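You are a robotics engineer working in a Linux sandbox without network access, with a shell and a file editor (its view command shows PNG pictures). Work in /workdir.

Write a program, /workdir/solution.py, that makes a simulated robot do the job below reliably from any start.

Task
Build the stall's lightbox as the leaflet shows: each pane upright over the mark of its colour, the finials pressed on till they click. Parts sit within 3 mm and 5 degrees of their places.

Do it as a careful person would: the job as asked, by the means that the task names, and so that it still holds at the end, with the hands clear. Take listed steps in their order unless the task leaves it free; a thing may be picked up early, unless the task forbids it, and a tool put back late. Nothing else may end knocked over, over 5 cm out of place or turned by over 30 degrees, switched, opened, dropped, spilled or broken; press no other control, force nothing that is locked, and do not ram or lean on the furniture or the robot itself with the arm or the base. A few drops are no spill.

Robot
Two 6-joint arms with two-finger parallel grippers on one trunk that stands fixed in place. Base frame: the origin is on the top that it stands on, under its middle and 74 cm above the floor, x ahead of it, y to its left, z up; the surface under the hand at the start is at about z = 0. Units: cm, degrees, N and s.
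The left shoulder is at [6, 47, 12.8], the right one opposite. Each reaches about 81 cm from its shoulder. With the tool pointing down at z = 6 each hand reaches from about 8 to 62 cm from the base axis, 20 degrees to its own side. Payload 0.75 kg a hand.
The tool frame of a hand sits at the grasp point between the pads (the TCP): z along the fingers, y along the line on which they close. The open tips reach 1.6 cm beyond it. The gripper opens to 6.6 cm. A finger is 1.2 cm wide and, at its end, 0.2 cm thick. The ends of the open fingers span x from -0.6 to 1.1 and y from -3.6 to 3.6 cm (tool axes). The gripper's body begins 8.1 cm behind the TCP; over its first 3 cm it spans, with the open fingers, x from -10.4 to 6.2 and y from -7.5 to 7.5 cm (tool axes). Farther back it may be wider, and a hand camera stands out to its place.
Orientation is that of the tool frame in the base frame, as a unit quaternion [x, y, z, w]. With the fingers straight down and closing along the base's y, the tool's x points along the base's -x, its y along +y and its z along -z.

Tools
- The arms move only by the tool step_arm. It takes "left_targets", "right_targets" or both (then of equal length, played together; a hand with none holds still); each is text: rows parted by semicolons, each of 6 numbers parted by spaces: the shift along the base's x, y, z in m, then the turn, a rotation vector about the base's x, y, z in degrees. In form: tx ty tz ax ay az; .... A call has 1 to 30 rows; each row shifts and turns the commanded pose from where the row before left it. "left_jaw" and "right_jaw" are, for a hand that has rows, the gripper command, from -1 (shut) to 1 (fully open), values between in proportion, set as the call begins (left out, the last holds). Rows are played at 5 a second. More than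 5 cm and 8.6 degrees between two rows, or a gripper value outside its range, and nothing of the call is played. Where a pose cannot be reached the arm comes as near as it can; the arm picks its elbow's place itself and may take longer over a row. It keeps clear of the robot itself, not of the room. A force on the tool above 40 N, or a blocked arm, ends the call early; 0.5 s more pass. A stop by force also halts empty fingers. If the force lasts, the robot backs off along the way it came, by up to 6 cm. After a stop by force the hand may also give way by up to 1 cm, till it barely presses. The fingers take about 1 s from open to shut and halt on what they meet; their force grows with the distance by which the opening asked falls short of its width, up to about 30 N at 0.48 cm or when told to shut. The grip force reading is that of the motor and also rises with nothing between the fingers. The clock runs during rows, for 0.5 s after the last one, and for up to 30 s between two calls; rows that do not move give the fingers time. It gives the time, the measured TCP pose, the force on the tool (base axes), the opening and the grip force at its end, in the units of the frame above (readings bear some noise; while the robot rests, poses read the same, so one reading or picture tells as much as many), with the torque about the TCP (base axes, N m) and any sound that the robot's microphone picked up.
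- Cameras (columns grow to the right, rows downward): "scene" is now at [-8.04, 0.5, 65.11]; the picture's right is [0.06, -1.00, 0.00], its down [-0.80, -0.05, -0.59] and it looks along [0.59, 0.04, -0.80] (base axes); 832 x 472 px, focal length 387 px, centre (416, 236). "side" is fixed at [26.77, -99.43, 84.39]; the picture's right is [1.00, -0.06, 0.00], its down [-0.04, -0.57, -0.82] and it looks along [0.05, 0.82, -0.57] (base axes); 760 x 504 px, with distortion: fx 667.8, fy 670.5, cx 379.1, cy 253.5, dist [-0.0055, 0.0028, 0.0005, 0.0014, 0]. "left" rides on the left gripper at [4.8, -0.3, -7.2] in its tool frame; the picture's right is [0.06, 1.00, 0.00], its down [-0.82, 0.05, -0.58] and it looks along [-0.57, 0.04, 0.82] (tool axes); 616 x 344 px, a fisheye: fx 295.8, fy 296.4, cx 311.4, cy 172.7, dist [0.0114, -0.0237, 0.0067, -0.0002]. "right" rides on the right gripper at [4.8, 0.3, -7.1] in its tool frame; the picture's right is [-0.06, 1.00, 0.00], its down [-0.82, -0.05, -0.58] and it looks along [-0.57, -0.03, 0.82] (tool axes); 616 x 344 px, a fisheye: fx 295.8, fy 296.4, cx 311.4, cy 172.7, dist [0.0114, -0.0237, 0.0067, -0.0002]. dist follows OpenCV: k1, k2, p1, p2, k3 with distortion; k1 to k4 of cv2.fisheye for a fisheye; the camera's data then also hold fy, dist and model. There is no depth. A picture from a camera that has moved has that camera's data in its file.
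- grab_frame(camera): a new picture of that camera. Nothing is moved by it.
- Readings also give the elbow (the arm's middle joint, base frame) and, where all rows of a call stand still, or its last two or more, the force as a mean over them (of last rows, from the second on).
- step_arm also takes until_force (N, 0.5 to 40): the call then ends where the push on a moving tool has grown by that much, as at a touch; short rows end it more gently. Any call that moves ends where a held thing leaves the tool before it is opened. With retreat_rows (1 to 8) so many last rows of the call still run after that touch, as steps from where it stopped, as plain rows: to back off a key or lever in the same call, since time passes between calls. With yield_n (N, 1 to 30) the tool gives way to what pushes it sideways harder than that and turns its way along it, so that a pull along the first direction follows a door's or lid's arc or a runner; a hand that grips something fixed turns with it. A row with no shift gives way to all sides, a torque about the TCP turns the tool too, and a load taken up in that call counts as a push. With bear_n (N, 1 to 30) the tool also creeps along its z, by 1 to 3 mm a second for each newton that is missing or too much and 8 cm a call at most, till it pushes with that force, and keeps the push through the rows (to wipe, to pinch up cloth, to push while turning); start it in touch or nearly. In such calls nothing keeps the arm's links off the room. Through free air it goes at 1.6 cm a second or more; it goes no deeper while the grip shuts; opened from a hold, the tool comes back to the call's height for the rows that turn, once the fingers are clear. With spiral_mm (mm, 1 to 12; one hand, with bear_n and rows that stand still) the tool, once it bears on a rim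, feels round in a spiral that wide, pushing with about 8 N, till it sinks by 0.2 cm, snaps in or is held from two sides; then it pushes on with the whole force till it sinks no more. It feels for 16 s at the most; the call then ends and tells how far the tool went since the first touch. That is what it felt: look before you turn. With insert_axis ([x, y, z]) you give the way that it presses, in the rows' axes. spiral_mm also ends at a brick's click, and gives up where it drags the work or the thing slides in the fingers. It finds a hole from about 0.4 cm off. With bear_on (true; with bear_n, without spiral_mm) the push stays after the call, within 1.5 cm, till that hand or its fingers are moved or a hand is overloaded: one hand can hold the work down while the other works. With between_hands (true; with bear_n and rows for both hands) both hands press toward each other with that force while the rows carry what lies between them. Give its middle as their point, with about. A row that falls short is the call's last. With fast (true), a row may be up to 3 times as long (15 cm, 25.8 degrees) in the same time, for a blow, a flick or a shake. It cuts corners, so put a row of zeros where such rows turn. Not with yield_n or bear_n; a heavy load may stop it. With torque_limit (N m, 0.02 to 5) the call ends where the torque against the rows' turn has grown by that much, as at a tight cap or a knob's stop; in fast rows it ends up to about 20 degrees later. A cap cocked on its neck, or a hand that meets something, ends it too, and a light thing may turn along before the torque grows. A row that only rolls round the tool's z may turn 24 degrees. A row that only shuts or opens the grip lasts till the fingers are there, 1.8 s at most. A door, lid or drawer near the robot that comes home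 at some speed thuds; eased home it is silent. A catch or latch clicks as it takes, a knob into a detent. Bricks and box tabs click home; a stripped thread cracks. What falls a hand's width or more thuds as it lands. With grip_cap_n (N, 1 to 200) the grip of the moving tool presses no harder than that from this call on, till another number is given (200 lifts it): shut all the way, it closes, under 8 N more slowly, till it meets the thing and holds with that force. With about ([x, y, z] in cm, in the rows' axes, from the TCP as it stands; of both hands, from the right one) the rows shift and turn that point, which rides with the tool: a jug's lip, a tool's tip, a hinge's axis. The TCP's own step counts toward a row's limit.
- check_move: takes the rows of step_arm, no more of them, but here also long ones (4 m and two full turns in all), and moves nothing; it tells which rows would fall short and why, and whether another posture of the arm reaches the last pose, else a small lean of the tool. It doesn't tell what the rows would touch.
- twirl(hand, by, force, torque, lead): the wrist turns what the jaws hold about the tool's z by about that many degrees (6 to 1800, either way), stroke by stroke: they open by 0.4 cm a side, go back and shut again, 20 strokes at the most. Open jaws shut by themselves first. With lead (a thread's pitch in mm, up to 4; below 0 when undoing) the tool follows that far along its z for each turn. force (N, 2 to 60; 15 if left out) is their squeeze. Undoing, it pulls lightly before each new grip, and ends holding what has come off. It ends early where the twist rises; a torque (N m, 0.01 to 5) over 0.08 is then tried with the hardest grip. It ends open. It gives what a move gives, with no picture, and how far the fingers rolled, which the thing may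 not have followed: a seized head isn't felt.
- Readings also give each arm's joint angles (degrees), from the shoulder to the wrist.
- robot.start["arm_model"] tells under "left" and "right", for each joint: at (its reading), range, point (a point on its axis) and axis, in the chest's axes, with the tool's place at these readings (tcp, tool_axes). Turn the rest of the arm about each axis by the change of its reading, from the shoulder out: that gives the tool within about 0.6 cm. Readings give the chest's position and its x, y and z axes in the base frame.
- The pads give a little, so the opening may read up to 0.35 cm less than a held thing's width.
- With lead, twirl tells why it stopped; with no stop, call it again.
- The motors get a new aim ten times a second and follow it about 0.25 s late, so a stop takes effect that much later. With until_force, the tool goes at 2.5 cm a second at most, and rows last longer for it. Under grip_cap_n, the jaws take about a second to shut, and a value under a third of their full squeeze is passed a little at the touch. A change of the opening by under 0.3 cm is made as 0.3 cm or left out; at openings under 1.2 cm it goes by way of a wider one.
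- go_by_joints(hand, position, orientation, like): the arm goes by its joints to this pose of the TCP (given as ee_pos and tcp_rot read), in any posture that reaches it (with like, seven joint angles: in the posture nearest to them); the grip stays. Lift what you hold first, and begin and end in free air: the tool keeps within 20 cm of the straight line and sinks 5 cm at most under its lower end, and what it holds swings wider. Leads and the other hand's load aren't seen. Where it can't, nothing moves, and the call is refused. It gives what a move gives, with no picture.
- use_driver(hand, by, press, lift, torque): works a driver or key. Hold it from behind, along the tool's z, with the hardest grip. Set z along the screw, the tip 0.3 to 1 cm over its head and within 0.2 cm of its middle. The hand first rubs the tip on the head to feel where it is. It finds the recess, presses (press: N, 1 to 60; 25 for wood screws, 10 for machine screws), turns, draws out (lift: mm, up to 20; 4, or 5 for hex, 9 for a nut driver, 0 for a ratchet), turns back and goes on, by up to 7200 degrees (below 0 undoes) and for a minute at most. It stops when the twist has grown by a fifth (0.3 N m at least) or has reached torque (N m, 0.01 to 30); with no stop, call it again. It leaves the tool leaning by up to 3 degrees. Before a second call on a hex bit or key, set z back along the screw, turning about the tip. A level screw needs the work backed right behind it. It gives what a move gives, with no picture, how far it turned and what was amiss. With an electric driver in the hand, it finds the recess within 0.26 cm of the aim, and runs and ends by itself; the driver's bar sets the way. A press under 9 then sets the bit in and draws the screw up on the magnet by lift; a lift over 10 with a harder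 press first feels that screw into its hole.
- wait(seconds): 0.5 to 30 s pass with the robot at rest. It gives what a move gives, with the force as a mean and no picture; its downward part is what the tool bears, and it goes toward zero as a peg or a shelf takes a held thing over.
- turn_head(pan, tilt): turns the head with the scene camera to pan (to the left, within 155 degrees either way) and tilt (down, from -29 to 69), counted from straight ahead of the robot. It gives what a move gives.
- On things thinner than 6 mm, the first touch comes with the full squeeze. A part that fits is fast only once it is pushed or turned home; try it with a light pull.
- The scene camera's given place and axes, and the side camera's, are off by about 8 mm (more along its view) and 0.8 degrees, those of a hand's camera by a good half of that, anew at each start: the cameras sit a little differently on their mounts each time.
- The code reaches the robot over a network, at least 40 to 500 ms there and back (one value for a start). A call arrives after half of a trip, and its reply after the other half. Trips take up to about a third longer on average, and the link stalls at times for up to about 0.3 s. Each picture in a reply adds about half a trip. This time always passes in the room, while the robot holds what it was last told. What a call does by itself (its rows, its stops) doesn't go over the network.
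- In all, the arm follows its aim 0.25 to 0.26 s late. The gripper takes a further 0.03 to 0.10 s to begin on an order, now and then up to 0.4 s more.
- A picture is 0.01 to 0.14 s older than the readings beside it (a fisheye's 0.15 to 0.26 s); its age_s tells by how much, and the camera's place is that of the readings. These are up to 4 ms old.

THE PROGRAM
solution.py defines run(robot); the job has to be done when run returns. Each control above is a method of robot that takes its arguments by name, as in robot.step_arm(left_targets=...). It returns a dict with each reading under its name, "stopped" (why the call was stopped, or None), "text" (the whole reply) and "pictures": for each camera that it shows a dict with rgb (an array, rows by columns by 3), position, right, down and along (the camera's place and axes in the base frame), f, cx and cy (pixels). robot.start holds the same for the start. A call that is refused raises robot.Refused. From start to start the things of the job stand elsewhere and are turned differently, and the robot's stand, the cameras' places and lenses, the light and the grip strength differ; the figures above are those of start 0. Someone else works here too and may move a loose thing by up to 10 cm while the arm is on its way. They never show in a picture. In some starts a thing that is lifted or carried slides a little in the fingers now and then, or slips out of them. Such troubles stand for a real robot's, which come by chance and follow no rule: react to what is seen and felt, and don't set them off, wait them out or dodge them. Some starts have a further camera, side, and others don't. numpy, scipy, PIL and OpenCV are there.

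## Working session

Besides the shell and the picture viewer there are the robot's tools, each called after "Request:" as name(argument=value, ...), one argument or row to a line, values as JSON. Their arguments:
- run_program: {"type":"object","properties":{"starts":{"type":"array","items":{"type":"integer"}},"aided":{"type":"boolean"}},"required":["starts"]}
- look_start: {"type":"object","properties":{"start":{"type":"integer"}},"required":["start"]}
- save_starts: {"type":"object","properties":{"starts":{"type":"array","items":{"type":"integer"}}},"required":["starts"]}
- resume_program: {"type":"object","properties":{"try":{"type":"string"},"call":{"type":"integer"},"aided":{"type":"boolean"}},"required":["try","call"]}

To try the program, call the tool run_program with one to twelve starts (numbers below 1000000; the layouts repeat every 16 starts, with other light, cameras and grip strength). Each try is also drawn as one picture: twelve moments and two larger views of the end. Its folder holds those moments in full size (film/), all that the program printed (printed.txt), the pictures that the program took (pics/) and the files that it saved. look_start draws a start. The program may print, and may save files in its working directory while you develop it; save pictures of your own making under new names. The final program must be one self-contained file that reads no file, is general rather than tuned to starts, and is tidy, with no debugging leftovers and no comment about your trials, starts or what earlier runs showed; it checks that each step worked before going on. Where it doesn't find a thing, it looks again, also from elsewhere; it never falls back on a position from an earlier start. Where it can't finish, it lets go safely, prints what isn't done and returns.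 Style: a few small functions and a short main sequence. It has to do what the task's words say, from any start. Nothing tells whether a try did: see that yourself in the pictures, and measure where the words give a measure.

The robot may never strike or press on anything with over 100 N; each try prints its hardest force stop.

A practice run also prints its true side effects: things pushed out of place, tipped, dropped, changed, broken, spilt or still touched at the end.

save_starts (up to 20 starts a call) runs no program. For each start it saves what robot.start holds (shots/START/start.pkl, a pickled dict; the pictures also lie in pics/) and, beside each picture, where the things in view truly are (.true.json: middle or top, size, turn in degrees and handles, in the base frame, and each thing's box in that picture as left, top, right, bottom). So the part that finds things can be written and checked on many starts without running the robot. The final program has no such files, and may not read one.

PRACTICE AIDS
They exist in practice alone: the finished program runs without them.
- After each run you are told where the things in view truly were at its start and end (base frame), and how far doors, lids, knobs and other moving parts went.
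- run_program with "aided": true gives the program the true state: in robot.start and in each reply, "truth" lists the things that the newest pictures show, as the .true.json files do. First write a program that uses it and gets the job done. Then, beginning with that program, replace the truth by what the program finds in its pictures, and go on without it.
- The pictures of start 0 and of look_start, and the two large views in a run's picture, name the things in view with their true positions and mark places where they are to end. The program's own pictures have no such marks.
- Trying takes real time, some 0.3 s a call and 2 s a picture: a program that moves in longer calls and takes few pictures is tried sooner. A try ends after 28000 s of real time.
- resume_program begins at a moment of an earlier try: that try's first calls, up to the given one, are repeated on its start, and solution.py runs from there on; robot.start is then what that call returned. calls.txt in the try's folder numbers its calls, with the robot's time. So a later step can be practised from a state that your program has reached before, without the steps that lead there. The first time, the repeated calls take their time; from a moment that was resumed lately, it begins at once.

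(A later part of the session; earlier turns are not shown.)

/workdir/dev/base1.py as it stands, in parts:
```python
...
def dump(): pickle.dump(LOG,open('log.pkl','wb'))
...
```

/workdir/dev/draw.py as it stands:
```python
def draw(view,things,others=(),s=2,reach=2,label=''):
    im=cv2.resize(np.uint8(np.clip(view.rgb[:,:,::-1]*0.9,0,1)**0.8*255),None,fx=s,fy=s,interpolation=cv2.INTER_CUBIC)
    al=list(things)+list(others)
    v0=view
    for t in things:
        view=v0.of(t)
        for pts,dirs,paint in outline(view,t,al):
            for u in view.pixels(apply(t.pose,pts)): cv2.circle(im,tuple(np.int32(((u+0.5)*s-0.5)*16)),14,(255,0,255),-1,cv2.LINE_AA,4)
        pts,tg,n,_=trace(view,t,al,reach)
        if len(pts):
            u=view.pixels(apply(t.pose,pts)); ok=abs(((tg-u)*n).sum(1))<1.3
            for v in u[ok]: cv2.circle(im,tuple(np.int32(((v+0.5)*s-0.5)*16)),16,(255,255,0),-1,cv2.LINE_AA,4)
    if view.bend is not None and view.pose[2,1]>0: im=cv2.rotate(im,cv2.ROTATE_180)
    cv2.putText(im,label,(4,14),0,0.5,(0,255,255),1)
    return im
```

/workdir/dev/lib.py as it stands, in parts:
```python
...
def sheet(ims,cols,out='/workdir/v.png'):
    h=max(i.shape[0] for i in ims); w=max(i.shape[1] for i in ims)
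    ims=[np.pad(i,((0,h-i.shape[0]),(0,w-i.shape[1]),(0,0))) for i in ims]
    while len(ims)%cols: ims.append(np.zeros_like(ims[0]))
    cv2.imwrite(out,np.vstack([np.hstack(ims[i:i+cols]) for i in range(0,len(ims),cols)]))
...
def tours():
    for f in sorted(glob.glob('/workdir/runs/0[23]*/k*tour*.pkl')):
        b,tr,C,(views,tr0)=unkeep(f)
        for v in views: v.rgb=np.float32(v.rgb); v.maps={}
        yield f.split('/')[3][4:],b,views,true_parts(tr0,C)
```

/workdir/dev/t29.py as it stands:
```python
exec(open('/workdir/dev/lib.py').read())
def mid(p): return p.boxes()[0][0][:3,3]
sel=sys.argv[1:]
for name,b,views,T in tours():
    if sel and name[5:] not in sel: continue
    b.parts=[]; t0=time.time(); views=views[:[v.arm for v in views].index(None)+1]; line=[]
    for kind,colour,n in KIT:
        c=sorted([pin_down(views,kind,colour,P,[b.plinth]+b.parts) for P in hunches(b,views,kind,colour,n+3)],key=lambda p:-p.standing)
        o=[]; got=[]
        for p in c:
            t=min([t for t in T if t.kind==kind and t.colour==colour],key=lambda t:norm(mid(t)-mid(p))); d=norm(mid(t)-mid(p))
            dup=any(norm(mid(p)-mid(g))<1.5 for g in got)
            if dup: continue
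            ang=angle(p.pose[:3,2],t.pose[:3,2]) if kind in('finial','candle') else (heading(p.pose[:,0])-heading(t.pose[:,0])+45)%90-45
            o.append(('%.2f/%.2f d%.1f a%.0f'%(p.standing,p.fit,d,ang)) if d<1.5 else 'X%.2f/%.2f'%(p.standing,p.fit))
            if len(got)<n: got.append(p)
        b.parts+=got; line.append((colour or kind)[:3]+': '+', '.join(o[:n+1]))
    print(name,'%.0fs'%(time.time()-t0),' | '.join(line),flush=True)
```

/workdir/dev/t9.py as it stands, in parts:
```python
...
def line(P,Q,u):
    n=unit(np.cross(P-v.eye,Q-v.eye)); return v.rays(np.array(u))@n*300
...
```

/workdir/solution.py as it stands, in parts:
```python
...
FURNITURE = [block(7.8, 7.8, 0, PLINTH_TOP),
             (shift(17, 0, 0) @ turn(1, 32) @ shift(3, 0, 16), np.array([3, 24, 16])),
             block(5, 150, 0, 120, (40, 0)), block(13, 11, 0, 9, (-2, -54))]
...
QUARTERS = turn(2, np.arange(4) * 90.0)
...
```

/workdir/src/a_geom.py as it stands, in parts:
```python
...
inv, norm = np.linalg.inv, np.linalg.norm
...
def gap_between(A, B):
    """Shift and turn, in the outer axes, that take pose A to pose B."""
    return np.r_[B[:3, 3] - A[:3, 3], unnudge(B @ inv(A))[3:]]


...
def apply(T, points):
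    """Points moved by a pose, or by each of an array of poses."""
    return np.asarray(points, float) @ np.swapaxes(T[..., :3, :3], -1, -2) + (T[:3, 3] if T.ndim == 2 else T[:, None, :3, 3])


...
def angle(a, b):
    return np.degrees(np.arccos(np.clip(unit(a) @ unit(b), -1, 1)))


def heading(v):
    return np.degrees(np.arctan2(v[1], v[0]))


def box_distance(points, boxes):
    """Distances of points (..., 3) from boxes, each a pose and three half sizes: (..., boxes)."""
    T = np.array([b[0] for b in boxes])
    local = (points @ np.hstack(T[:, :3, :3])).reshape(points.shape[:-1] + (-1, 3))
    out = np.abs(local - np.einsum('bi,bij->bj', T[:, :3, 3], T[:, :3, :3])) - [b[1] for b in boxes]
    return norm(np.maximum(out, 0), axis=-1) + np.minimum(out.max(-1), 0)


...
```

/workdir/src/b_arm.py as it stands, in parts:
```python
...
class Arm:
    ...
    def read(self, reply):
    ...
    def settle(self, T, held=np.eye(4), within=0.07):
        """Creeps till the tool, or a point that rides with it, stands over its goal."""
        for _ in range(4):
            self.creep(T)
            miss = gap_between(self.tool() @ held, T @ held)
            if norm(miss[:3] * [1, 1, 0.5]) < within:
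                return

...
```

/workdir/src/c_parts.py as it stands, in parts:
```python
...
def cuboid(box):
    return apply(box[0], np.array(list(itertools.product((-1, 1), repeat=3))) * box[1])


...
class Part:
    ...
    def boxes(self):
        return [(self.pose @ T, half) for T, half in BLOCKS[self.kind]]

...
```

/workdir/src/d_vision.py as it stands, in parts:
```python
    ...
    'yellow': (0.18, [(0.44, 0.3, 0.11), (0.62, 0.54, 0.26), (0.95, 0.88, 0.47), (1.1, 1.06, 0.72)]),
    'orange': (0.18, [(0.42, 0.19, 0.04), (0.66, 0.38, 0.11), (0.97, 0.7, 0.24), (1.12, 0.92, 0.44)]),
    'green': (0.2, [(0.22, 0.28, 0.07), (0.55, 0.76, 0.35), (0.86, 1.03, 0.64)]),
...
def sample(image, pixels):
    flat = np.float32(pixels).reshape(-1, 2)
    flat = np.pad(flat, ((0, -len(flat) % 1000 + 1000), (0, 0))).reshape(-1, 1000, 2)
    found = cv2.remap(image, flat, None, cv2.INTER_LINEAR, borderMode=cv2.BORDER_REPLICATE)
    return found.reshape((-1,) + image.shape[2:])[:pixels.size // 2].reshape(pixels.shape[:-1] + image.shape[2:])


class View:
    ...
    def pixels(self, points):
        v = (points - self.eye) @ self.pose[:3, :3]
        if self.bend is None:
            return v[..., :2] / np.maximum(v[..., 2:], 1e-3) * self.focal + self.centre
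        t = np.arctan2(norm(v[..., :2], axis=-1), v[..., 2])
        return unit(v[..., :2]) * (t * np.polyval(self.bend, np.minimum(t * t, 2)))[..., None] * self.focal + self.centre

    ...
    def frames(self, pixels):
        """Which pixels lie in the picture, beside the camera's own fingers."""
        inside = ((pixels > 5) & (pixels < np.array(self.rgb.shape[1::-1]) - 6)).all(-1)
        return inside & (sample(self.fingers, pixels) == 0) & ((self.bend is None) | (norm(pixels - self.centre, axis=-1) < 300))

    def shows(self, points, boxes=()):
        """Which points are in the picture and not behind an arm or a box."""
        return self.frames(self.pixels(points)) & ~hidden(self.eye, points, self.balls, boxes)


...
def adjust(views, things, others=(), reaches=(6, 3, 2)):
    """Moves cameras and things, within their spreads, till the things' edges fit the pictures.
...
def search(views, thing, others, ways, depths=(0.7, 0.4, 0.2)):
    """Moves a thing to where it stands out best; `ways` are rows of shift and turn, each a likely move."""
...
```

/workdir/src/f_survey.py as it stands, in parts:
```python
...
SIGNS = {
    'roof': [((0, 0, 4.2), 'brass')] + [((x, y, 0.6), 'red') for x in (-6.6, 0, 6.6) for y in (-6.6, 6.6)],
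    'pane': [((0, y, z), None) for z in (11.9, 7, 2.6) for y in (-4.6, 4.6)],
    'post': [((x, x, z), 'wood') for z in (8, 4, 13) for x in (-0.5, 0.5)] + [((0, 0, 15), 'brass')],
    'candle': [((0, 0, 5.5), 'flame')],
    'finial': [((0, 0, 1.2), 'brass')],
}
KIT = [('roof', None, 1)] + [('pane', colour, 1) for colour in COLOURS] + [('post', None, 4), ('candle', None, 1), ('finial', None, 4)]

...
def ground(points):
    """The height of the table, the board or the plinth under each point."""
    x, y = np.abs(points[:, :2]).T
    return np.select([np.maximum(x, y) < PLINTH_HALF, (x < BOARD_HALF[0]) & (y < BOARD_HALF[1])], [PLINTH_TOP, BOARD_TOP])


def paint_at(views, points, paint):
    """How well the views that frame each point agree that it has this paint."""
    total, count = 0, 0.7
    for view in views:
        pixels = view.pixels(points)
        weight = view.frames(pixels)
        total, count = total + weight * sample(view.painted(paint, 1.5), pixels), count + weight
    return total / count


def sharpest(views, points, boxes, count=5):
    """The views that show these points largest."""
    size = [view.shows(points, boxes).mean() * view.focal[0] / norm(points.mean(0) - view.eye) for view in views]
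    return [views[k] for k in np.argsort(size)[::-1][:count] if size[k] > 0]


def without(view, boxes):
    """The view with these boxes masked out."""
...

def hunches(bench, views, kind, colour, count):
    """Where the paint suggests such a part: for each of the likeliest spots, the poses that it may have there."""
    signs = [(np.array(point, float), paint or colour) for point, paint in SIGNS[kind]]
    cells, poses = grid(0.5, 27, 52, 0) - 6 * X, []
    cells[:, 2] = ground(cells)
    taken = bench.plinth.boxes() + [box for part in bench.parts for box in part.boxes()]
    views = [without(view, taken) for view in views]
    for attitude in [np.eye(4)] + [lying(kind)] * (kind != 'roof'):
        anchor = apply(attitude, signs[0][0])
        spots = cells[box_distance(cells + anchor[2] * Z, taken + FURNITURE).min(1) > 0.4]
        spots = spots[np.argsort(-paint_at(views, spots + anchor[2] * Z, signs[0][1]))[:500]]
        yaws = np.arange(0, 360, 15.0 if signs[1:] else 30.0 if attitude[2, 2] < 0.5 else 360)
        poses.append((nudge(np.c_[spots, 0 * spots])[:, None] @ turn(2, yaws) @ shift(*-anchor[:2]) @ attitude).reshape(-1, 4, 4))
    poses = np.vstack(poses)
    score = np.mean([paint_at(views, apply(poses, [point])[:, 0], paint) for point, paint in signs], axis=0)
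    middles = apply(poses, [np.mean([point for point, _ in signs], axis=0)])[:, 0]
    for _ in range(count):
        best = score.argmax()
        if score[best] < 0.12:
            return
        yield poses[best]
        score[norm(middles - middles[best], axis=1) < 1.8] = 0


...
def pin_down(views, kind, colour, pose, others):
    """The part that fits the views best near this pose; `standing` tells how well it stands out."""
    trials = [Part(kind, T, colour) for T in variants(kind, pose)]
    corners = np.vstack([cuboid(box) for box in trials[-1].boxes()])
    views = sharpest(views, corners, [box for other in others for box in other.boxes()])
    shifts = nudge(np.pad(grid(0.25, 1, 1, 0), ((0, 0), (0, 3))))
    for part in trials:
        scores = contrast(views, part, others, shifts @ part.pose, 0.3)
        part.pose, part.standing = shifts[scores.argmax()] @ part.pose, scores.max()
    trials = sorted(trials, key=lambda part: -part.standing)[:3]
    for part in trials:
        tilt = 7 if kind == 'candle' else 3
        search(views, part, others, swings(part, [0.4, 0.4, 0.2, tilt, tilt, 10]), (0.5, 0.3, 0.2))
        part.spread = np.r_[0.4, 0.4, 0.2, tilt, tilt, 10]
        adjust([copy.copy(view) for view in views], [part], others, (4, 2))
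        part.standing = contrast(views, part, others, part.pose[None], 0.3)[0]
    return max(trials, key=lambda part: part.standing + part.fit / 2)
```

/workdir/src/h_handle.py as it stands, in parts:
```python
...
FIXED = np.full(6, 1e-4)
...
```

```bash
cd /workdir; python3 - <<'EOF'
s=open('src/f_survey.py').read()
s=s.replace("    views = [without(view, taken) for view in views]\n","    views = [without(view, taken + FURNITURE[-1:]) for view in views]\n")
s=s.replace("[('post', None, 4), ('candle', None, 1), ('finial', None, 4)]","[('post', None, 4), ('finial', None, 4), ('candle', None, 1)]")
s+='''

def find(views, kind, colour, others):
    """A part of this kind that is not among the others, or None."""
    best = None
    for pose in hunches(views, kind, colour, others):
        part = pin_down(views, kind, colour, pose, others)
        if part.standing > 0.27 and part.fit > 0.5 and (best is None or merit(part) > merit(best)):
            best = part
        if best and merit(best) > 0.8:
            break
    return best


def merit(part):
    return part.standing + part.fit / 2
'''
s=s.replace("def hunches(bench, views, kind, colour, count):","def hunches(views, kind, colour, others):")
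s=s.replace("    taken = bench.plinth.boxes() + [box for part in bench.parts for box in part.boxes()]\n","    taken = [box for other in others for box in other.boxes()]\n")
s=s.replace("    for _ in range(count):\n        best = score","    for _ in range(4):\n        best = score")
s=s.replace("key=lambda part: part.standing + part.fit / 2)","key=merit)")
open('src/f_survey.py','w').write(s)
open('dev/t29.py','w').write('''exec(open('/workdir/dev/lib.py').read())
def mid(p): return p.boxes()[0][0][:3,3]
sel=sys.argv[1:]
for name,b,views,T in tours():
    if sel and name[5:] not in sel: continue
    b.parts=[]; t0=time.time(); views=views[:[v.arm for v in views].index(None)+1]; line=[]
    for kind,colour,n in KIT:
        o=[]
        for _ in range(n):
            p=find(views,kind,colour,[b.plinth]+b.parts)
            if p is None: o.append('NONE'); continue
            t=min([t for t in T if t.kind==kind and t.colour==colour],key=lambda t:norm(mid(t)-mid(p))); d=norm(mid(t)-mid(p))
            ang=angle(p.pose[:3,2],t.pose[:3,2]) if kind in('finial','candle') else (heading(p.pose[:,0])-heading(t.pose[:,0])+45)%90-45
            o.append(('%.2f d%.1f a%.0f'%(merit(p),d,ang)) if d<1.5 else 'XXX%.2f/%.2f'%(p.standing,p.fit))
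            b.parts.append(p)
        line.append((colour or kind)[:3]+': '+', '.join(o))
    print(name,'%.0fs'%(time.time()-t0),' | '.join(line),flush=True)
    pickle.dump([(p.kind,p.colour,p.pose) for p in b.parts],open('/tmp/found_%s.pkl'%name,'wb'))
''')
EOF
(timeout 280 python3 dev/t29.py 1 2 19 20 21 22 23 > /tmp/a.txt 2>&1 &) ; timeout 280 python3 dev/t29.py 24 25 26 28 29 30 31 > /tmp/b.txt 2>&1; sleep 3; cat /tmp/a.txt /tmp/b.txt
```

```text
start1 13s roo: 0.91 d0.8 a-1 | pin: 0.86 d0.1 a0 | yel: 0.81 d0.3 a0 | ora: NONE | gre: 0.88 d0.5 a-2 | pos: 0.82 d0.3 a10, 0.85 d0.2 a-3, 0.79 d0.2 a-0, 0.67 d0.3 a-0 | fin: 1.11 d0.2 a0, 1.04 d0.2 a0, 1.01 d0.3 a2, 1.04 d0.3 a1 | can: 1.07 d0.3 a0
start2 13s roo: 1.09 d0.2 a1 | pin: 0.92 d0.1 a-0 | yel: 0.93 d0.2 a-0 | ora: NONE | gre: 0.84 d0.2 a-2 | pos: 0.81 d0.2 a-7, 0.82 d0.1 a-5, 0.82 d0.1 a-3, 0.83 d0.2 a0 | fin: 1.13 d0.2 a3, 1.12 d0.2 a1, 1.03 d0.2 a2, 0.93 d0.2 a1 | can: 0.95 d0.2 a1
start19 11s roo: 1.05 d0.2 a0 | pin: 0.95 d0.2 a-0 | yel: 0.92 d0.2 a-0 | ora: 0.57 d0.5 a-0 | gre: 0.92 d0.7 a-2 | pos: 0.85 d0.3 a0, 0.81 d0.2 a-3, 0.82 d0.2 a-1, 0.85 d0.2 a-3 | fin: 1.08 d0.2 a1, 1.17 d0.2 a0, 1.07 d0.3 a1, 0.90 d0.4 a3 | can: 0.94 d0.3 a0
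start20 14s roo: 1.03 d0.2 a-0 | pin: 0.85 d0.1 a-1 | yel: 0.76 d0.3 a-1 | ora: 0.67 d0.3 a-1 | gre: 0.87 d0.3 a-1 | pos: 0.79 d0.5 a-1, 0.75 d0.3 a3, 0.75 d0.1 a1, 0.67 d0.1 a-5 | fin: 1.03 d0.1 a1, 0.96 d0.1 a1, 0.93 d0.3 a180, 0.95 d0.1 a9 | can: 1.09 d0.2 a1
start22 11s roo: 1.16 d0.2 a-0 | pin: 0.81 d0.2 a-0 | yel: 0.96 d0.3 a-0 | ora: 0.78 d0.2 a-0 | gre: 0.68 d0.7 a3 | pos: 0.88 d0.5 a-28, 0.86 d0.2 a6, 0.88 d0.2 a-3, 0.87 d0.2 a-14 | fin: 1.12 d0.3 a2, 1.03 d0.2 a2, 0.98 d0.2 a1, 1.12 d0.2 a2 | can: 0.94 d0.2 a3
start23 12s roo: 1.05 d0.1 a0 | pin: 0.85 d0.1 a-0 | yel: 0.73 d0.2 a-0 | ora: 0.66 d0.7 a-1 | gre: 0.81 d0.5 a-1 | pos: 0.84 d0.2 a0, 0.82 d0.2 a-0, 0.87 d0.4 a-0, NONE | fin: 1.05 d0.1 a1, 1.01 d0.2 a0, 1.04 d0.1 a1, 1.03 d0.1 a1 | can: 0.94 d0.2 a1
start24 19s roo: 1.19 d0.2 a-1 | pin: 0.85 d0.1 a-0 | yel: 1.01 d0.1 a-0 | ora: 0.64 d0.4 a-0 | gre: 0.78 d0.4 a-2 | pos: 0.77 d0.3 a1, 0.72 d0.3 a2, 0.73 d0.1 a-1, 0.70 d0.2 a-1 | fin: 1.17 d0.2 a1, 1.09 d0.2 a2, 1.09 d0.3 a0, 0.80 d0.5 a165 | can: 1.05 d0.1 a2
start25 13s roo: 1.13 d0.2 a-0 | pin: 0.98 d0.1 a-0 | yel: 0.82 d0.2 a0 | ora: NONE | gre: 0.89 d0.6 a0 | pos: 0.84 d0.2 a2, 0.88 d0.2 a4, 0.74 d0.3 a-27, 0.70 d0.2 a0 | fin: 1.05 d0.1 a1, 1.09 d0.3 a1, 1.08 d0.2 a1, 1.16 d0.3 a1 | can: 1.04 d0.5 a16
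start26 15s roo: 1.03 d0.2 a-0 | pin: 0.86 d0.2 a0 | yel: 0.88 d0.3 a-0 | ora: NONE | gre: 0.79 d0.6 a0 | pos: 0.88 d0.3 a-0, 0.79 d0.3 a9, 0.78 d0.2 a-1, 0.66 d0.2 a-1 | fin: 1.14 d0.2 a1, 1.10 d0.2 a1, 0.83 d0.5 a4, 0.98 d0.2 a1 | can: 1.13 d0.5 a12
start28 11s roo: 1.08 d0.3 a0 | pin: 0.82 d0.3 a-0 | yel: 0.86 d0.2 a0 | ora: NONE | gre: 0.75 d0.1 a-2 | pos: 0.85 d0.3 a-0, 0.81 d0.2 a0, 0.90 d0.4 a0, 0.83 d0.2 a-4 | fin: 1.03 d0.3 a2, 1.00 d0.3 a1, 1.12 d0.2 a2, 1.15 d0.2 a1 | can: 1.04 d0.4 a12
start29 11s roo: 1.07 d0.2 a-0 | pin: 0.84 d0.2 a-0 | yel: 0.78 d0.2 a0 | ora: NONE | gre: 0.82 d0.4 a-0 | pos: 0.85 d0.1 a1, 0.88 d0.2 a0, 0.88 d0.3 a-2, 0.94 d0.1 a-1 | fin: 1.11 d0.3 a1, 0.97 d0.2 a1, 0.87 d0.8 a138, 1.06 d0.3 a2 | can: NONE
start31 11s roo: 1.00 d0.2 a-0 | pin: 0.82 d0.3 a-0 | yel: 0.86 d0.3 a0 | ora: NONE | gre: 0.79 d0.4 a-1 | pos: 0.93 d0.1 a-2, 0.83 d0.3 a2, 0.78 d0.3 a1, 0.74 d0.2 a-0 | fin: 1.02 d0.2 a1, 0.99 d0.2 a1, 0.95 d0.2 a1, 0.87 d0.3 a178 | can: 0.97 d0.3 a1
```

```bash
cd /workdir; cat > dev/t31.py <<'EOF'
exec(open('/workdir/dev/lib.py').read())
ims=[]
for name,b,views,T in tours():
    if name[5:] not in sys.argv[1:]: continue
    views=views[:[v.arm for v in views].index(None)+1]
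    p=[t for t in T if t.colour=='orange'][0]
    others=[b.plinth]+[t for t in T if t.colour in ('pink','yellow') or t.kind=='roof']
    for P in hunches(views,'pane','orange',others): print(P[:3,3],P[:3,2],heading(P[:,0]))
    q=pin_down(views,'pane','orange',p.pose,others); print(name,q.standing,q.fit,gap_between(p.pose,q.pose))
    for v in sharpest(views,cuboid(q.boxes()[0]),[x for o in others for x in o.boxes()])[:4]:
        u=np.int32(v.pixels(q.boxes()[0][0][:3,3])); im=draw(v,[q],others,s=2)
        if v.bend is not None and v.pose[2,1]>0: im=cv2.rotate(im,cv2.ROTATE_180)
        im=np.pad(im,((200,200),(200,200),(0,0))); ims.append(im[2*u[1]:2*u[1]+400,2*u[0]:2*u[0]+400])
sheet(ims,4)
EOF
python3 dev/t31.py 1 25 29
```

```text
[  9.51 -48.93   1.  ] [-0.87  0.5   0.  ] 150.0
[  7.4 -54.9   0.2] [0. 1. 0.] 90.0
[  8.47 -54.61   0.2 ] [-0.5   0.87  0.  ] 119.99999999999999
[  7.9 -56.9   0.2] [0. 1. 0.] 90.0
start1 0.32478117658849537 0.5106382978723404 [ 0.34 -0.12 -0.13 -1.43  0.47 -0.49]
[ 19.  -11.1   0. ] [0. 0. 1.] 180.0
[ 20.8  -10.52   0.  ] [0. 0. 1.] -30.00000000000003
[ 21.75 -17.25   0.  ] [0. 0. 1.] -135.0
[18.5 -9.1  0. ] [0. 0. 1.] 180.0
start25 0.33206769912385375 0.5024390243902439 [ 0.38 -0.15 -0.1  -1.17 -0.44 -0.54]
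[ -0.31 -44.06   0.  ] [0. 0. 1.] -14.999999999999996
[ -0.81 -45.94   0.  ] [0. 0. 1.] -165.00000000000003
[  6.01 -52.43   0.2 ] [-0.87  0.5   0.  ] 150.0
[ -1.  -41.9   0. ] [0. 0. 1.] 0.0
start29 0.20494641113714043 0.5308641975308642 [ 0.18 -0.34 -0.14 -2.06  0.96 -0.48]
```

View /workdir/v.png

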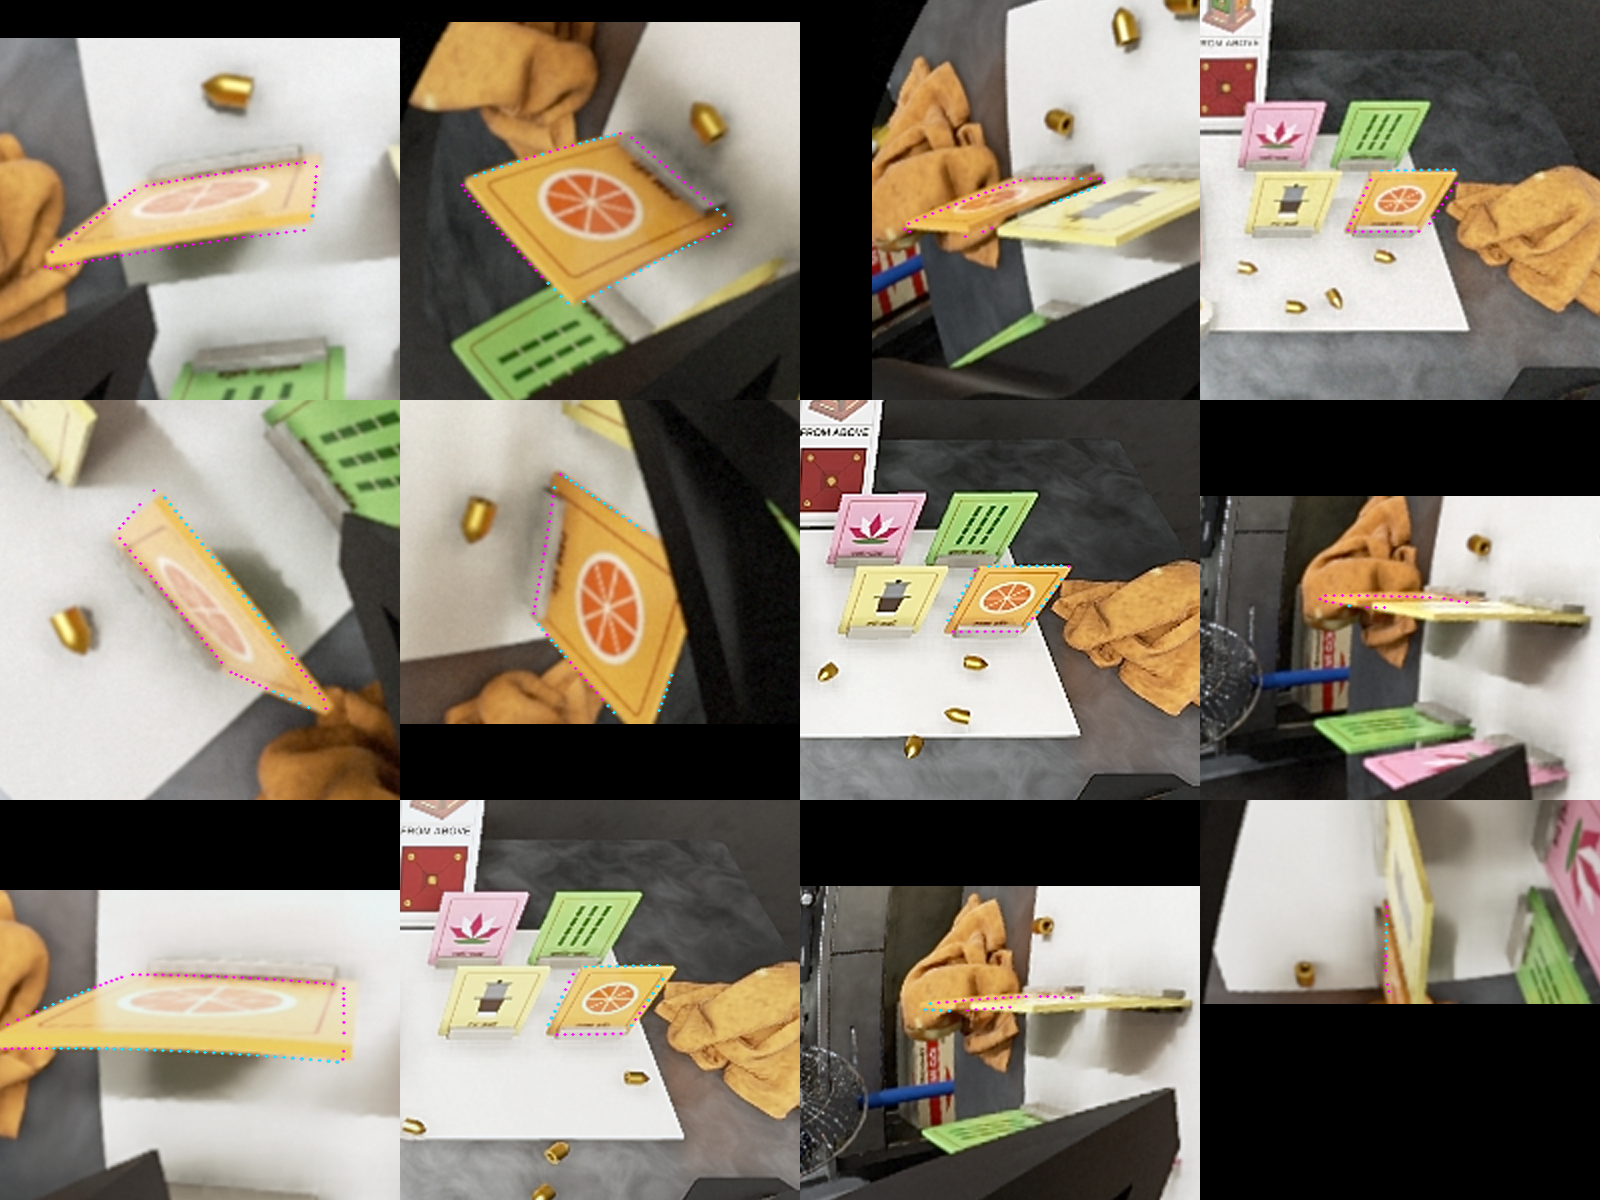

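```bash
cd /workdir; python3 - <<'EOF'
s=open('src/f_survey.py').read()
s=s.replace("    views = [without(view, taken + FURNITURE[-1:]) for view in views]\n","    views = [without(view, taken) for view in views]\n")
s=s.replace("total, count = 0, 0.7","total, count = 0, 2")
s=s.replace("signs[0][1]))[:500]]","signs[0][1]))[:1200]]")
s=s.replace("""KIT = [""","""# Points beside a part that do not show that paint.
BESIDE = {
    'roof': [(x, y, 0.6) for x, y in ((-9, 0), (9, 0), (0, -9), (0, 9))],
    'pane': [(0, y, z) for y, z in ((-6, 11), (6, 11), (-6, 5), (6, 5), (-3, 13.7), (3, 13.7))],
    'post': [(x, y, 8) for x, y in ((-2, 0), (2, 0), (0, -2), (0, 2))],
    'candle': [(x, y, 5.5) for x, y in ((-1.5, 0), (1.5, 0), (0, -1.5), (0, 1.5))],
    'finial': [(0, -2, 1.2), (0, 2, 1.2), (0, 0, -1), (0, 0, 3.4)],
}
KIT = [""")
s=s.replace("""    middles = apply""","""    score -= 0.7 * np.mean([paint_at(views, apply(poses, [point])[:, 0], signs[len(signs) // 2][1]) for point in BESIDE[kind]], axis=0)
    middles = apply""")
s=s.replace("score[best] < 0.12","score[best] < 0.05")
s=s.replace("if part.standing > 0.27 and part.fit > 0.5 and (best","if part.standing > 0.15 and part.fit > 0.4 and (best")
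open('src/f_survey.py','w').write(s)
s=open('src/d_vision.py').read()
s=s.replace("(0.97, 0.7, 0.24), (1.12, 0.92, 0.44)]","(0.97, 0.7, 0.24), (1.0, 0.8, 0.45), (1.12, 0.92, 0.44)]")
open('src/d_vision.py','w').write(s)
EOF
(timeout 400 python3 dev/t29.py 1 2 19 20 21 22 23 > /tmp/a.txt 2>&1 &) ; timeout 400 python3 dev/t29.py 24 25 26 28 29 30 31 > /tmp/b.txt 2>&1; sleep 3; cat /tmp/a.txt /tmp/b.txt
```

```text
start1 23s roo: 0.91 d0.8 a-1 | pin: 0.87 d0.1 a-0 | yel: 0.79 d0.3 a0 | ora: 0.70 d0.3 a-1 | gre: 0.99 d0.5 a-1 | pos: 0.86 d0.2 a-3, 0.83 d0.3 a10, 0.80 d0.3 a-0, 0.69 d0.4 a-1 | fin: 1.04 d0.2 a0, 1.12 d0.3 a0, 1.01 d0.3 a2, 1.04 d0.3 a1 | can: 1.07 d0.3 a0
start2 22s roo: 1.09 d0.2 a1 | pin: 0.92 d0.1 a-0 | yel: 0.93 d0.2 a-0 | ora: NONE | gre: 0.84 d0.2 a-2 | pos: 0.81 d0.2 a-7, 0.81 d0.3 a-1, 0.80 d0.2 a-3, 0.82 d0.2 a-1 | fin: 1.12 d0.2 a1, 1.03 d0.2 a2, 1.13 d0.2 a3, 0.93 d0.2 a1 | can: 0.95 d0.2 a1
start19 23s roo: 1.05 d0.2 a0 | pin: 0.95 d0.2 a-0 | yel: 0.92 d0.2 a-0 | ora: NONE | gre: 0.92 d0.7 a-2 | pos: 0.84 d0.2 a-1, 0.84 d0.3 a-1, 0.84 d0.4 a-1, 0.84 d0.4 a-1 | fin: 1.08 d0.2 a1, 1.17 d0.2 a0, 1.07 d0.3 a1, 0.90 d0.4 a3 | can: 0.94 d0.3 a0
start20 25s roo: 1.05 d0.2 a-0 | pin: 0.85 d0.1 a-1 | yel: 0.76 d0.3 a-1 | ora: 0.76 d0.3 a-1 | gre: 0.87 d0.3 a-1 | pos: 0.79 d0.3 a-0, 0.78 d0.3 a3, 0.75 d0.1 a1, 0.69 d0.1 a-5 | fin: 0.96 d0.1 a1, 0.93 d0.3 a180, 1.03 d0.1 a1, 0.95 d0.1 a9 | can: 1.09 d0.2 a1
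start22 19s roo: 1.16 d0.2 a-0 | pin: 0.81 d0.2 a-0 | yel: 0.96 d0.3 a-0 | ora: 0.91 d0.1 a-1 | gre: 0.71 d0.1 a-0 | pos: 0.88 d0.5 a-29, 0.86 d0.2 a-2, 0.88 d0.2 a-3, 0.87 d0.2 a-14 | fin: 1.12 d0.3 a2, 1.11 d0.2 a1, 1.03 d0.2 a2, 0.98 d0.2 a1 | can: 0.94 d0.2 a3
start23 22s roo: 1.05 d0.1 a0 | pin: 0.85 d0.1 a-0 | yel: 0.73 d0.2 a-0 | ora: 0.75 d0.2 a-1 | gre: 0.75 d0.2 a-0 | pos: 0.84 d0.2 a-0, 0.85 d0.3 a20, 0.75 d0.2 a-0, 0.73 d0.1 a-10 | fin: 1.05 d0.1 a1, 1.01 d0.2 a0, 1.03 d0.1 a1, 1.04 d0.1 a1 | can: 0.94 d0.2 a1
start24 28s roo: 1.19 d0.2 a-1 | pin: 0.85 d0.1 a-0 | yel: 1.01 d0.1 a-0 | ora: 0.75 d0.3 a-0 | gre: 0.79 d0.4 a-2 | pos: 0.77 d0.3 a1, 0.72 d0.3 a2, 0.71 d0.3 a-0, 0.68 d0.1 a1 | fin: 1.17 d0.2 a1, 1.09 d0.3 a0, 1.09 d0.2 a2, 0.80 d0.5 a165 | can: XXX0.35/0.51
start25 23s roo: 1.13 d0.2 a-0 | pin: 0.98 d0.1 a-0 | yel: 0.82 d0.2 a0 | ora: 0.75 d0.3 a-1 | gre: 0.89 d0.6 a0 | pos: 0.84 d0.1 a1, 0.83 d0.3 a1, 0.86 d0.2 a2, 0.70 d0.2 a-0 | fin: 1.05 d0.1 a1, 1.08 d0.2 a1, 1.09 d0.3 a1, 1.16 d0.3 a1 | can: 1.04 d0.5 a16
start26 24s roo: 1.03 d0.2 a-0 | pin: 0.86 d0.2 a0 | yel: 0.83 d0.2 a-0 | ora: NONE | gre: 0.78 d0.5 a-0 | pos: 0.88 d0.3 a-0, 0.79 d0.3 a9, 0.76 d0.2 a-0, 0.66 d0.2 a-1 | fin: 1.14 d0.2 a1, 1.10 d0.2 a1, 0.83 d0.5 a4, 0.98 d0.2 a1 | can: 1.13 d0.5 a12
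start28 20s roo: 1.08 d0.3 a0 | pin: 0.82 d0.3 a-0 | yel: 0.85 d0.2 a-0 | ora: NONE | gre: 0.75 d0.1 a-2 | pos: 0.91 d0.2 a1, 0.85 d0.3 a-0, 0.84 d0.2 a-4, 0.91 d0.1 a1 | fin: 1.03 d0.3 a2, 1.15 d0.2 a1, 1.03 d0.3 a0, 1.12 d0.2 a2 | can: 1.04 d0.4 a12
start29 19s roo: 1.07 d0.2 a-0 | pin: 0.84 d0.2 a-0 | yel: 0.78 d0.2 a0 | ora: NONE | gre: 0.82 d0.4 a-0 | pos: 0.90 d0.2 a-3, 0.83 d0.1 a-0, 0.94 d0.2 a-1, 0.87 d0.2 a0 | fin: 0.97 d0.2 a1, 1.11 d0.3 a1, 1.06 d0.3 a2, 0.87 d0.8 a138 | can: 1.04 d0.3 a0
start31 22s roo: 1.00 d0.2 a-0 | pin: 0.82 d0.3 a-0 | yel: 0.86 d0.3 a0 | ora: 0.63 d0.4 a-1 | gre: 0.79 d0.4 a-1 | pos: 0.93 d0.1 a-2, 0.84 d0.3 a1, 0.77 d0.3 a-2, 0.75 d0.2 a-0 | fin: 1.02 d0.2 a1, 0.99 d0.2 a1, 0.95 d0.2 a1, 0.87 d0.3 a178 | can: 0.97 d0.3 a1
```

```bash
cd /workdir; cat > dev/t31.py <<'EOF'
exec(open('/workdir/dev/lib.py').read())
for name,b,views,T in tours():
    if name[5:] not in sys.argv[1:]: continue
    views=views[:[v.arm for v in views].index(None)+1]
    p=[t for t in T if t.colour=='orange'][0]
    others=[b.plinth]+[t for t in T if t.colour in ('pink','yellow') or t.kind=='roof']
    vs=[without(v,[x for o in others for x in o.boxes()]) for v in views]
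    pts=apply(p.pose,[s for s,_ in SIGNS['pane']])
    print(name,paint_at(vs,pts,'orange'),paint_at(vs,apply(p.pose,BESIDE['pane']),'orange'),sum(v.frames(v.pixels(pts))*1 for v in vs))
    for P in hunches(views,'pane','orange',others): print('   ',P[:3,3],P[:3,2],paint_at(vs,apply(P,[s for s,_ in SIGNS['pane']]),'orange'),paint_at(vs,apply(P,BESIDE['pane']),'orange'))
EOF
python3 dev/t31.py 2 19 26 29
```

```text
start2 [0.54 0.56 0.33 0.16 0.22 0.21] [0.47 0.   0.17 0.07 0.24 0.21] [3 4 2 2 3 3]
    [ -4.48 -51.3    0.  ] [0. 0. 1.] [0.29 0.09 0.53 0.43 0.54 0.54] [0.15 0.01 0.19 0.44 0.12 0.15]
    [ -3.25 -42.75   0.8 ] [0. 0. 1.] [0.3  0.36 0.46 0.53 0.5  0.53] [0.13 0.36 0.2  0.48 0.08 0.3 ]
    [ -1.69 -53.44   0.  ] [0. 0. 1.] [0.29 0.   0.53 0.42 0.54 0.54] [0.32 0.   0.35 0.34 0.04 0.  ]
    [ -4.9 -48.5   0. ] [0. 0. 1.] [0.34 0.21 0.49 0.52 0.48 0.54] [0.36 0.13 0.44 0.2  0.21 0.12]
start19 [0.26 0.4  0.14 0.24 0.19 0.4 ] [0.37 0.06 0.28 0.05 0.35 0.36] [3 3 2 2 3 3]
    [ -2.69 -48.94   0.  ] [0. 0. 1.] [0.36 0.16 0.54 0.49 0.57 0.61] [0.23 0.04 0.4  0.43 0.2  0.03]
    [ -3.98 -51.8    0.  ] [0. 0. 1.] [0.27 0.   0.55 0.45 0.49 0.59] [0.09 0.   0.24 0.48 0.01 0.  ]
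    [ -4.56 -48.19   0.  ] [0. 0. 1.] [0.43 0.28 0.55 0.55 0.5  0.49] [0.35 0.19 0.5  0.28 0.23 0.05]
    [ -4.94 -50.19   0.  ] [0. 0. 1.] [0.34 0.05 0.56 0.48 0.48 0.54] [0.12 0.12 0.25 0.47 0.08 0.07]
start26 [0.42 0.55 0.43 0.3  0.22 0.33] [0.47 0.2  0.42 0.12 0.42 0.42] [4 5 4 4 4 5]
    [ -2.3  -53.48   0.  ] [0. 0. 1.] [0.28 0.   0.6  0.44 0.62 0.63] [0.23 0.   0.36 0.43 0.07 0.  ]
    [ -3.02 -50.8    0.  ] [0. 0. 1.] [0.31 0.   0.65 0.52 0.61 0.51] [0.17 0.   0.57 0.32 0.12 0.  ]
    [ -5.06 -46.69   0.  ] [0. 0. 1.] [0.31 0.4  0.61 0.57 0.55 0.62] [0.25 0.23 0.62 0.36 0.16 0.25]
    [ -1.  -49.1   0. ] [0. 0. 1.] [0.46 0.06 0.55 0.64 0.59 0.63] [0.32 0.07 0.57 0.6  0.13 0.  ]
start29 [0.53 0.33 0.33 0.15 0.21 0.12] [0.41 0.   0.08 0.   0.31 0.34] [3 3 2 2 2 2]
    [ -1.19 -52.94   0.  ] [0. 0. 1.] [0.25 0.   0.48 0.44 0.49 0.56] [0.23 0.   0.21 0.36 0.01 0.  ]
    [ -2.3  -42.48   0.8 ] [0. 0. 1.] [0.31 0.26 0.44 0.53 0.47 0.58] [0.25 0.26 0.21 0.47 0.04 0.15]
    [ -3.69 -50.44   0.  ] [0. 0. 1.] [0.48 0.1  0.54 0.42 0.58 0.54] [0.42 0.01 0.4  0.36 0.18 0.1 ]
    [ -1.3  -43.98   0.  ] [0. 0. 1.] [0.29 0.4  0.42 0.55 0.42 0.62] [0.26 0.41 0.2  0.51 0.14 0.12]
```

```bash
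cd /workdir; python3 - <<'EOF'
s=open('src/f_survey.py').read()
s=s.replace("""        spots = cells[box_distance(cells + anchor[2] * Z, taken + FURNITURE).min(1) > 0.4]
""","""        spots = cells[box_distance(cells + anchor[2] * Z, taken).min(1) > 0.4]
""")
s=s.replace("""    cells[:, 2] = ground(cells)
""","""    cells = cells[box_distance(cells + 2 * Z, FURNITURE[1:]).min(1) > 0.5]
    cells[:, 2] = ground(cells)
""")
s=s.replace("""    for _ in range(4):
        best = score""","""    score[box_distance(middles * [1, 1, 0] + 2 * Z, FURNITURE[1:]).min(1) < 1] = 0
    for _ in range(4):
        best = score""")
s=s.replace("signs[0][1]))[:1200]]","signs[0][1]))[:800]]")
open('src/f_survey.py','w').write(s)
EOF
(timeout 400 python3 dev/t29.py 1 2 19 24 26 28 29 > /tmp/a.txt 2>&1 &)
cat > dev/t32.py <<'EOF'
exec(open('/workdir/dev/lib.py').read())
rows=[]
for name,b,views,T in tours():
    if name[5:] not in sys.argv[1:]: continue
    posts=[t for t in T if t.kind=='post']; ims=[]
    for v in views:
        for p in posts[:2]:
            q=Part('post',p.pose); q.spread=np.r_[0.4,0.4,0.2,1,1,0.1]; oth=[o for o in T if o is not p]
            boxes=[x for o in oth for x in o.boxes()]
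            e=apply(inv(q.pose),v.eye)
            if norm(e-8*Z)>30: continue
            w=copy.copy(v); w.spread=FIXED
            if w.shows(apply(q.pose,[[0,0,z] for z in range(4,14)]),boxes).mean()<0.4: continue
            search([w],q,oth,np.diag([0.4,0.4,0.1,0,0,0])); adjust([w],[q],oth)
            for k in range(4):
                F=q.pose@QUARTERS[k]; e=apply(inv(F),v.eye); a=heading(e)
                if abs(a)>45: continue
                P=np.array([[[0.9,y,z] for y in np.linspace(-1.2,1.2,48)] for z in np.linspace(14.5,2,125)]).reshape(-1,3)
                im=sample(v.rgb,v.pixels(apply(F,P))).reshape(125,48,3); ok=v.shows(apply(F,P*[1.05,1,1]),boxes).reshape(125,48)
                im=np.uint8(np.clip(im[:,:,::-1]*1.8,0,1)*255); im[~ok]//=3; im=np.pad(im,((24,0),(0,4),(0,0)))
                cv2.putText(im,'%s%d'%('G' if k<2 else '-',a),(0,10),0,0.4,(0,255,255)); cv2.putText(im,'d%d'%norm(e-8*Z),(0,21),0,0.4,(0,255,255)); ims.append(im)
    rows.append(np.hstack(ims[:24]))
sheet([cv2.resize(r,None,fx=1.4,fy=1.4) for r in rows],1)
EOF
python3 dev/t32.py 19 20 22 25 29; cat /tmp/a.txt
```

```text
(no output)
```

View /workdir/v.png

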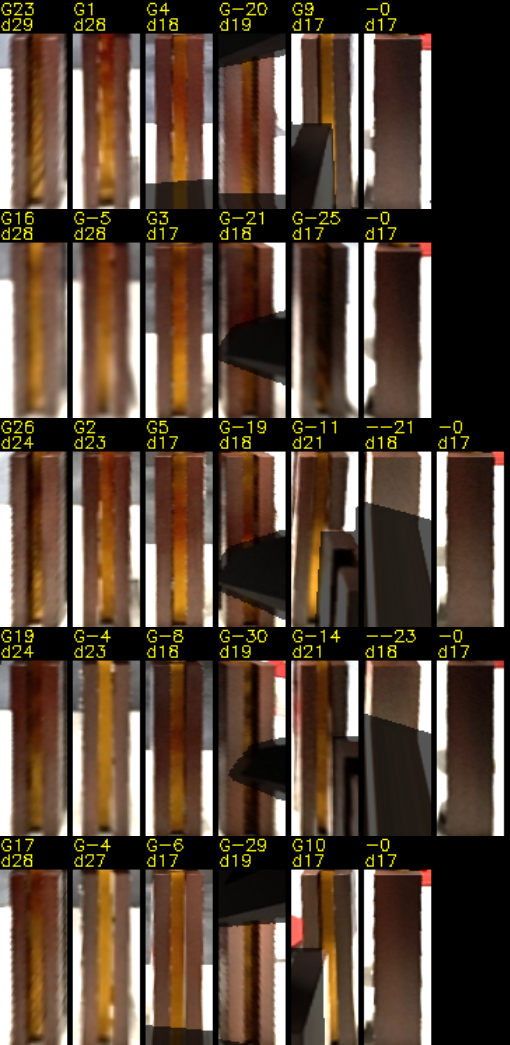

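```bash
cd /workdir; cat /tmp/a.txt; cat >> src/f_survey.py <<'EOF'


def stripes(view, post, others):
    """For each face of a post, the evidence in a view that it has (above 0) or lacks (below 0) a groove's brass floor."""
    evidence, boxes = np.zeros(4), [box for other in others if other is not post for box in other.boxes()]
    spine = apply(post.pose, np.outer(np.arange(3.5, 14, 0.5), Z))
    if norm(spine.mean(0) - view.eye) > 32 or view.shows(spine, boxes).mean() < 0.3:
        return evidence
    seems = Part('post', post.pose)
    search([view], seems, [other for other in others if other is not post], np.diag([0.3, 0.3, 0, 0, 0, 0]), (0.4, 0.25))
    for k, face in enumerate(seems.pose @ QUARTERS):
        if abs(heading(apply(inv(face), view.eye))) < 24:
            points = apply(face, [[0.8, y, z] for z in np.arange(3.5, 14, 0.5) for y in np.linspace(-0.6, 0.6, 9)])
            rows = view.shows(points, boxes).reshape(-1, 9).all(1)
            if rows.sum() > 4:
                rgb = sample(view.rgb, view.pixels(points)).reshape(-1, 9, 3)[rows] + 0.02
                blue = np.median(np.log(rgb[..., 2] / rgb[..., 0]), axis=0)
                evidence[k] = min(blue[:2].max(), blue[-2:].max()) - blue[3:6].min()
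    return evidence
EOF
cat > dev/t33.py <<'EOF'
exec(open('/workdir/dev/lib.py').read())
for name,b,views,T in tours():
    posts=[t for t in T if t.kind=='post']; G=[];N=[]
    for v in views:
        for p in posts:
            e=stripes(v,p,T); G+=[x for x in e[:2] if x]; N+=[x for x in e[2:] if x]
    print(name,np.sort(G),'|',np.sort(N),flush=True)
EOF
python3 dev/t33.py
```

```text
start1 17s roo: 0.91 d0.8 a-1 | pin: 0.87 d0.1 a-0 | yel: 0.79 d0.3 a0 | ora: 0.70 d0.3 a-1 | gre: 0.99 d0.5 a-1 | pos: 0.86 d0.2 a-3, 0.83 d0.3 a10, 0.80 d0.3 a-0, 0.69 d0.4 a-1 | fin: 1.04 d0.2 a0, 1.12 d0.3 a0, 1.01 d0.3 a2, 1.04 d0.3 a1 | can: 1.07 d0.3 a0
start1 [0.9  1.06 1.22 1.28 1.42] | [0.02]
start2 [1.11 1.37 1.39 1.45 1.59] | [0.02]
start19 [1.11 1.23 1.26 1.28 1.33 1.37 1.39] | [0.04]
start20 [0.57 0.82 0.96 1.08 1.19 1.46] | [0.07]
start22 [0.89 1.12 1.25 1.27 1.31 1.43] | [-0.    0.03]
start23 [0.84 1.08 1.19 1.26 1.29 1.29 1.3 ] | [-0.01  0.    0.01]
start24 [0.9  1.09 1.21 1.21 1.25 1.25] | [-0.02]
start25 [0.83 0.87 1.17 1.18 1.35 1.36] | [0.03]
start26 [1.1  1.21 1.27 1.28 1.33] | [-0.02]
start28 [1.09 1.12 1.13 1.2  1.2  1.25 1.25 1.41] | [0.02]
start29 [0.75 0.98 1.33 1.41 1.44 1.55] | [-0.]
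start31 [0.53 0.64 0.9  1.17 1.2  1.35] | [-0.02]
```

```bash
cd /workdir; cat /tmp/a.txt | cut -c1-120; cat dev/e10.py; tail -25 runs/026_start0/printed.txt | cut -c1-250; grep -h -i "left the\|heard" runs/0*/printed.txt | cut -c1-260 | sort | uniq | head
```

```text
start1 17s roo: 0.91 d0.8 a-1 | pin: 0.87 d0.1 a-0 | yel: 0.79 d0.3 a0 | ora: 0.70 d0.3 a-1 | gre: 0.99 d0.5 a-1 | pos: 
start2 16s roo: 1.09 d0.2 a1 | pin: 0.92 d0.1 a-0 | yel: 0.93 d0.2 a-0 | ora: 0.66 d0.2 a-1 | gre: 0.84 d0.2 a-2 | pos: 
start19 16s roo: 1.05 d0.2 a0 | pin: 0.95 d0.2 a-0 | yel: 0.92 d0.2 a-0 | ora: 0.69 d0.5 a-1 | gre: 0.92 d0.7 a-2 | pos:
start24 19s roo: 1.19 d0.2 a-1 | pin: 0.85 d0.1 a-0 | yel: 1.01 d0.1 a-0 | ora: 0.75 d0.3 a-0 | gre: 0.79 d0.4 a-2 | pos
start26 18s roo: 1.03 d0.2 a-0 | pin: 0.86 d0.2 a0 | yel: 0.83 d0.2 a-0 | ora: NONE | gre: 0.78 d0.5 a-0 | pos: 0.88 d0.
def run(robot):
    watchdog(600)
    bench,(plan,)=resume(robot,[f for f in __import__('glob').glob('/workdir/runs/025_start0/k*press*')][0])
    DBG['bench']=bench; DBG['part']=plan.part
    print('click',press(bench,plan.part)); print(tru(bench,plan.part))
    for a in bench.arms: bench.park(a)
press [ 0.3 -4.2 22.1] [ 0.11  0.04  0.38  0.47 -0.22 -0.25] 1.08 (array([ 5.6, -5. , 18.6]), -175.0, 2)
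press [-1.  -4.7 23.3] [ 0.11  0.03  0.37  0.47 -0.25 -0.09] 1.08 (array([ 5.6, -5. , 18.6]), -175.0, 2)
press [-1.5 -4.7 26.3] [ 0.14  0.03  0.37  0.44 -0.41 -0.13] 1.08 (array([ 5.6, -5. , 18.6]), -175.0, 2)
press [ 2.1 -3.4 27.6] [ 0.08  0.03  0.37  0.47 -0.29  0.06] 1.08 (array([ 5.6, -5. , 18.6]), -174.0, 2)
press [ 2.8 -1.2 31.1] [ 0.03 -0.03  0.34  0.37 -0.35  0.03] 1.08 (array([ 5.6, -5.1, 18.6]), -175.0, 1)
press [-2.  -5.9 23.9] [-0.02 -0.12  0.35  0.14 -0.21 -0.01] 1.1 (array([ 5.5, -5.1, 18.6]), -175.0, 1)
press [-0.7 -5.1 25.8] [-0.   -0.07  0.35  0.2  -0.3  -0.03] 1.1 (array([ 5.5, -5.1, 18.6]), -175.0, 1)
   #527 t=1033 stopped in row 6 (right hand): the held thing left the tool; the commanded pose is now the measured one ['stopped in row 6 (right hand): the held thing left the tool; the commanded pose is now the measured one']
Traceback (most recent call last):
  File "solution.py", line 1432, in run
    print('click',press(bench,plan.part)); print(tru(bench,plan.part))
                  ~~~~~^^^^^^^^^^^^^^^^^
  File "solution.py", line 1289, in press
    arm.creep(shift(z=1.5) @ arm.tool(), learn=0)
    ~~~~~~~~~^^^^^^^^^^^^^^^^^^^^^^^^^^^^^^^^^^^^
  File "solution.py", line 252, in creep
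    self.play(path[1:] + self.bias + FRICTION * way + push, **options)
    ~~~~~~~~~^^^^^^^^^^^^^^^^^^^^^^^^^^^^^^^^^^^^^^^^^^^^^^^^^^^^^^^^^
  File "solution.py", line 224, in play
    raise Trouble('the %s arm was stopped: %s' % (self.name, reply['stopped']))
<run_path>.Trouble: the right arm was stopped: stopped in row 6 (right hand): the held thing left the tool; the commanded pose is now the measured one
   #513 t=1013  ['heard: snap']
   #527 t=1033 stopped in row 6 (right hand): the held thing left the tool; the commanded pose is now the measured one ['stopped in row 6 (right hand): the held thing left the tool; the commanded pose is now the measured one']
<run_path>.Trouble: the right arm was stopped: stopped in row 6 (right hand): the held thing left the tool; the commanded pose is now the measured one
```

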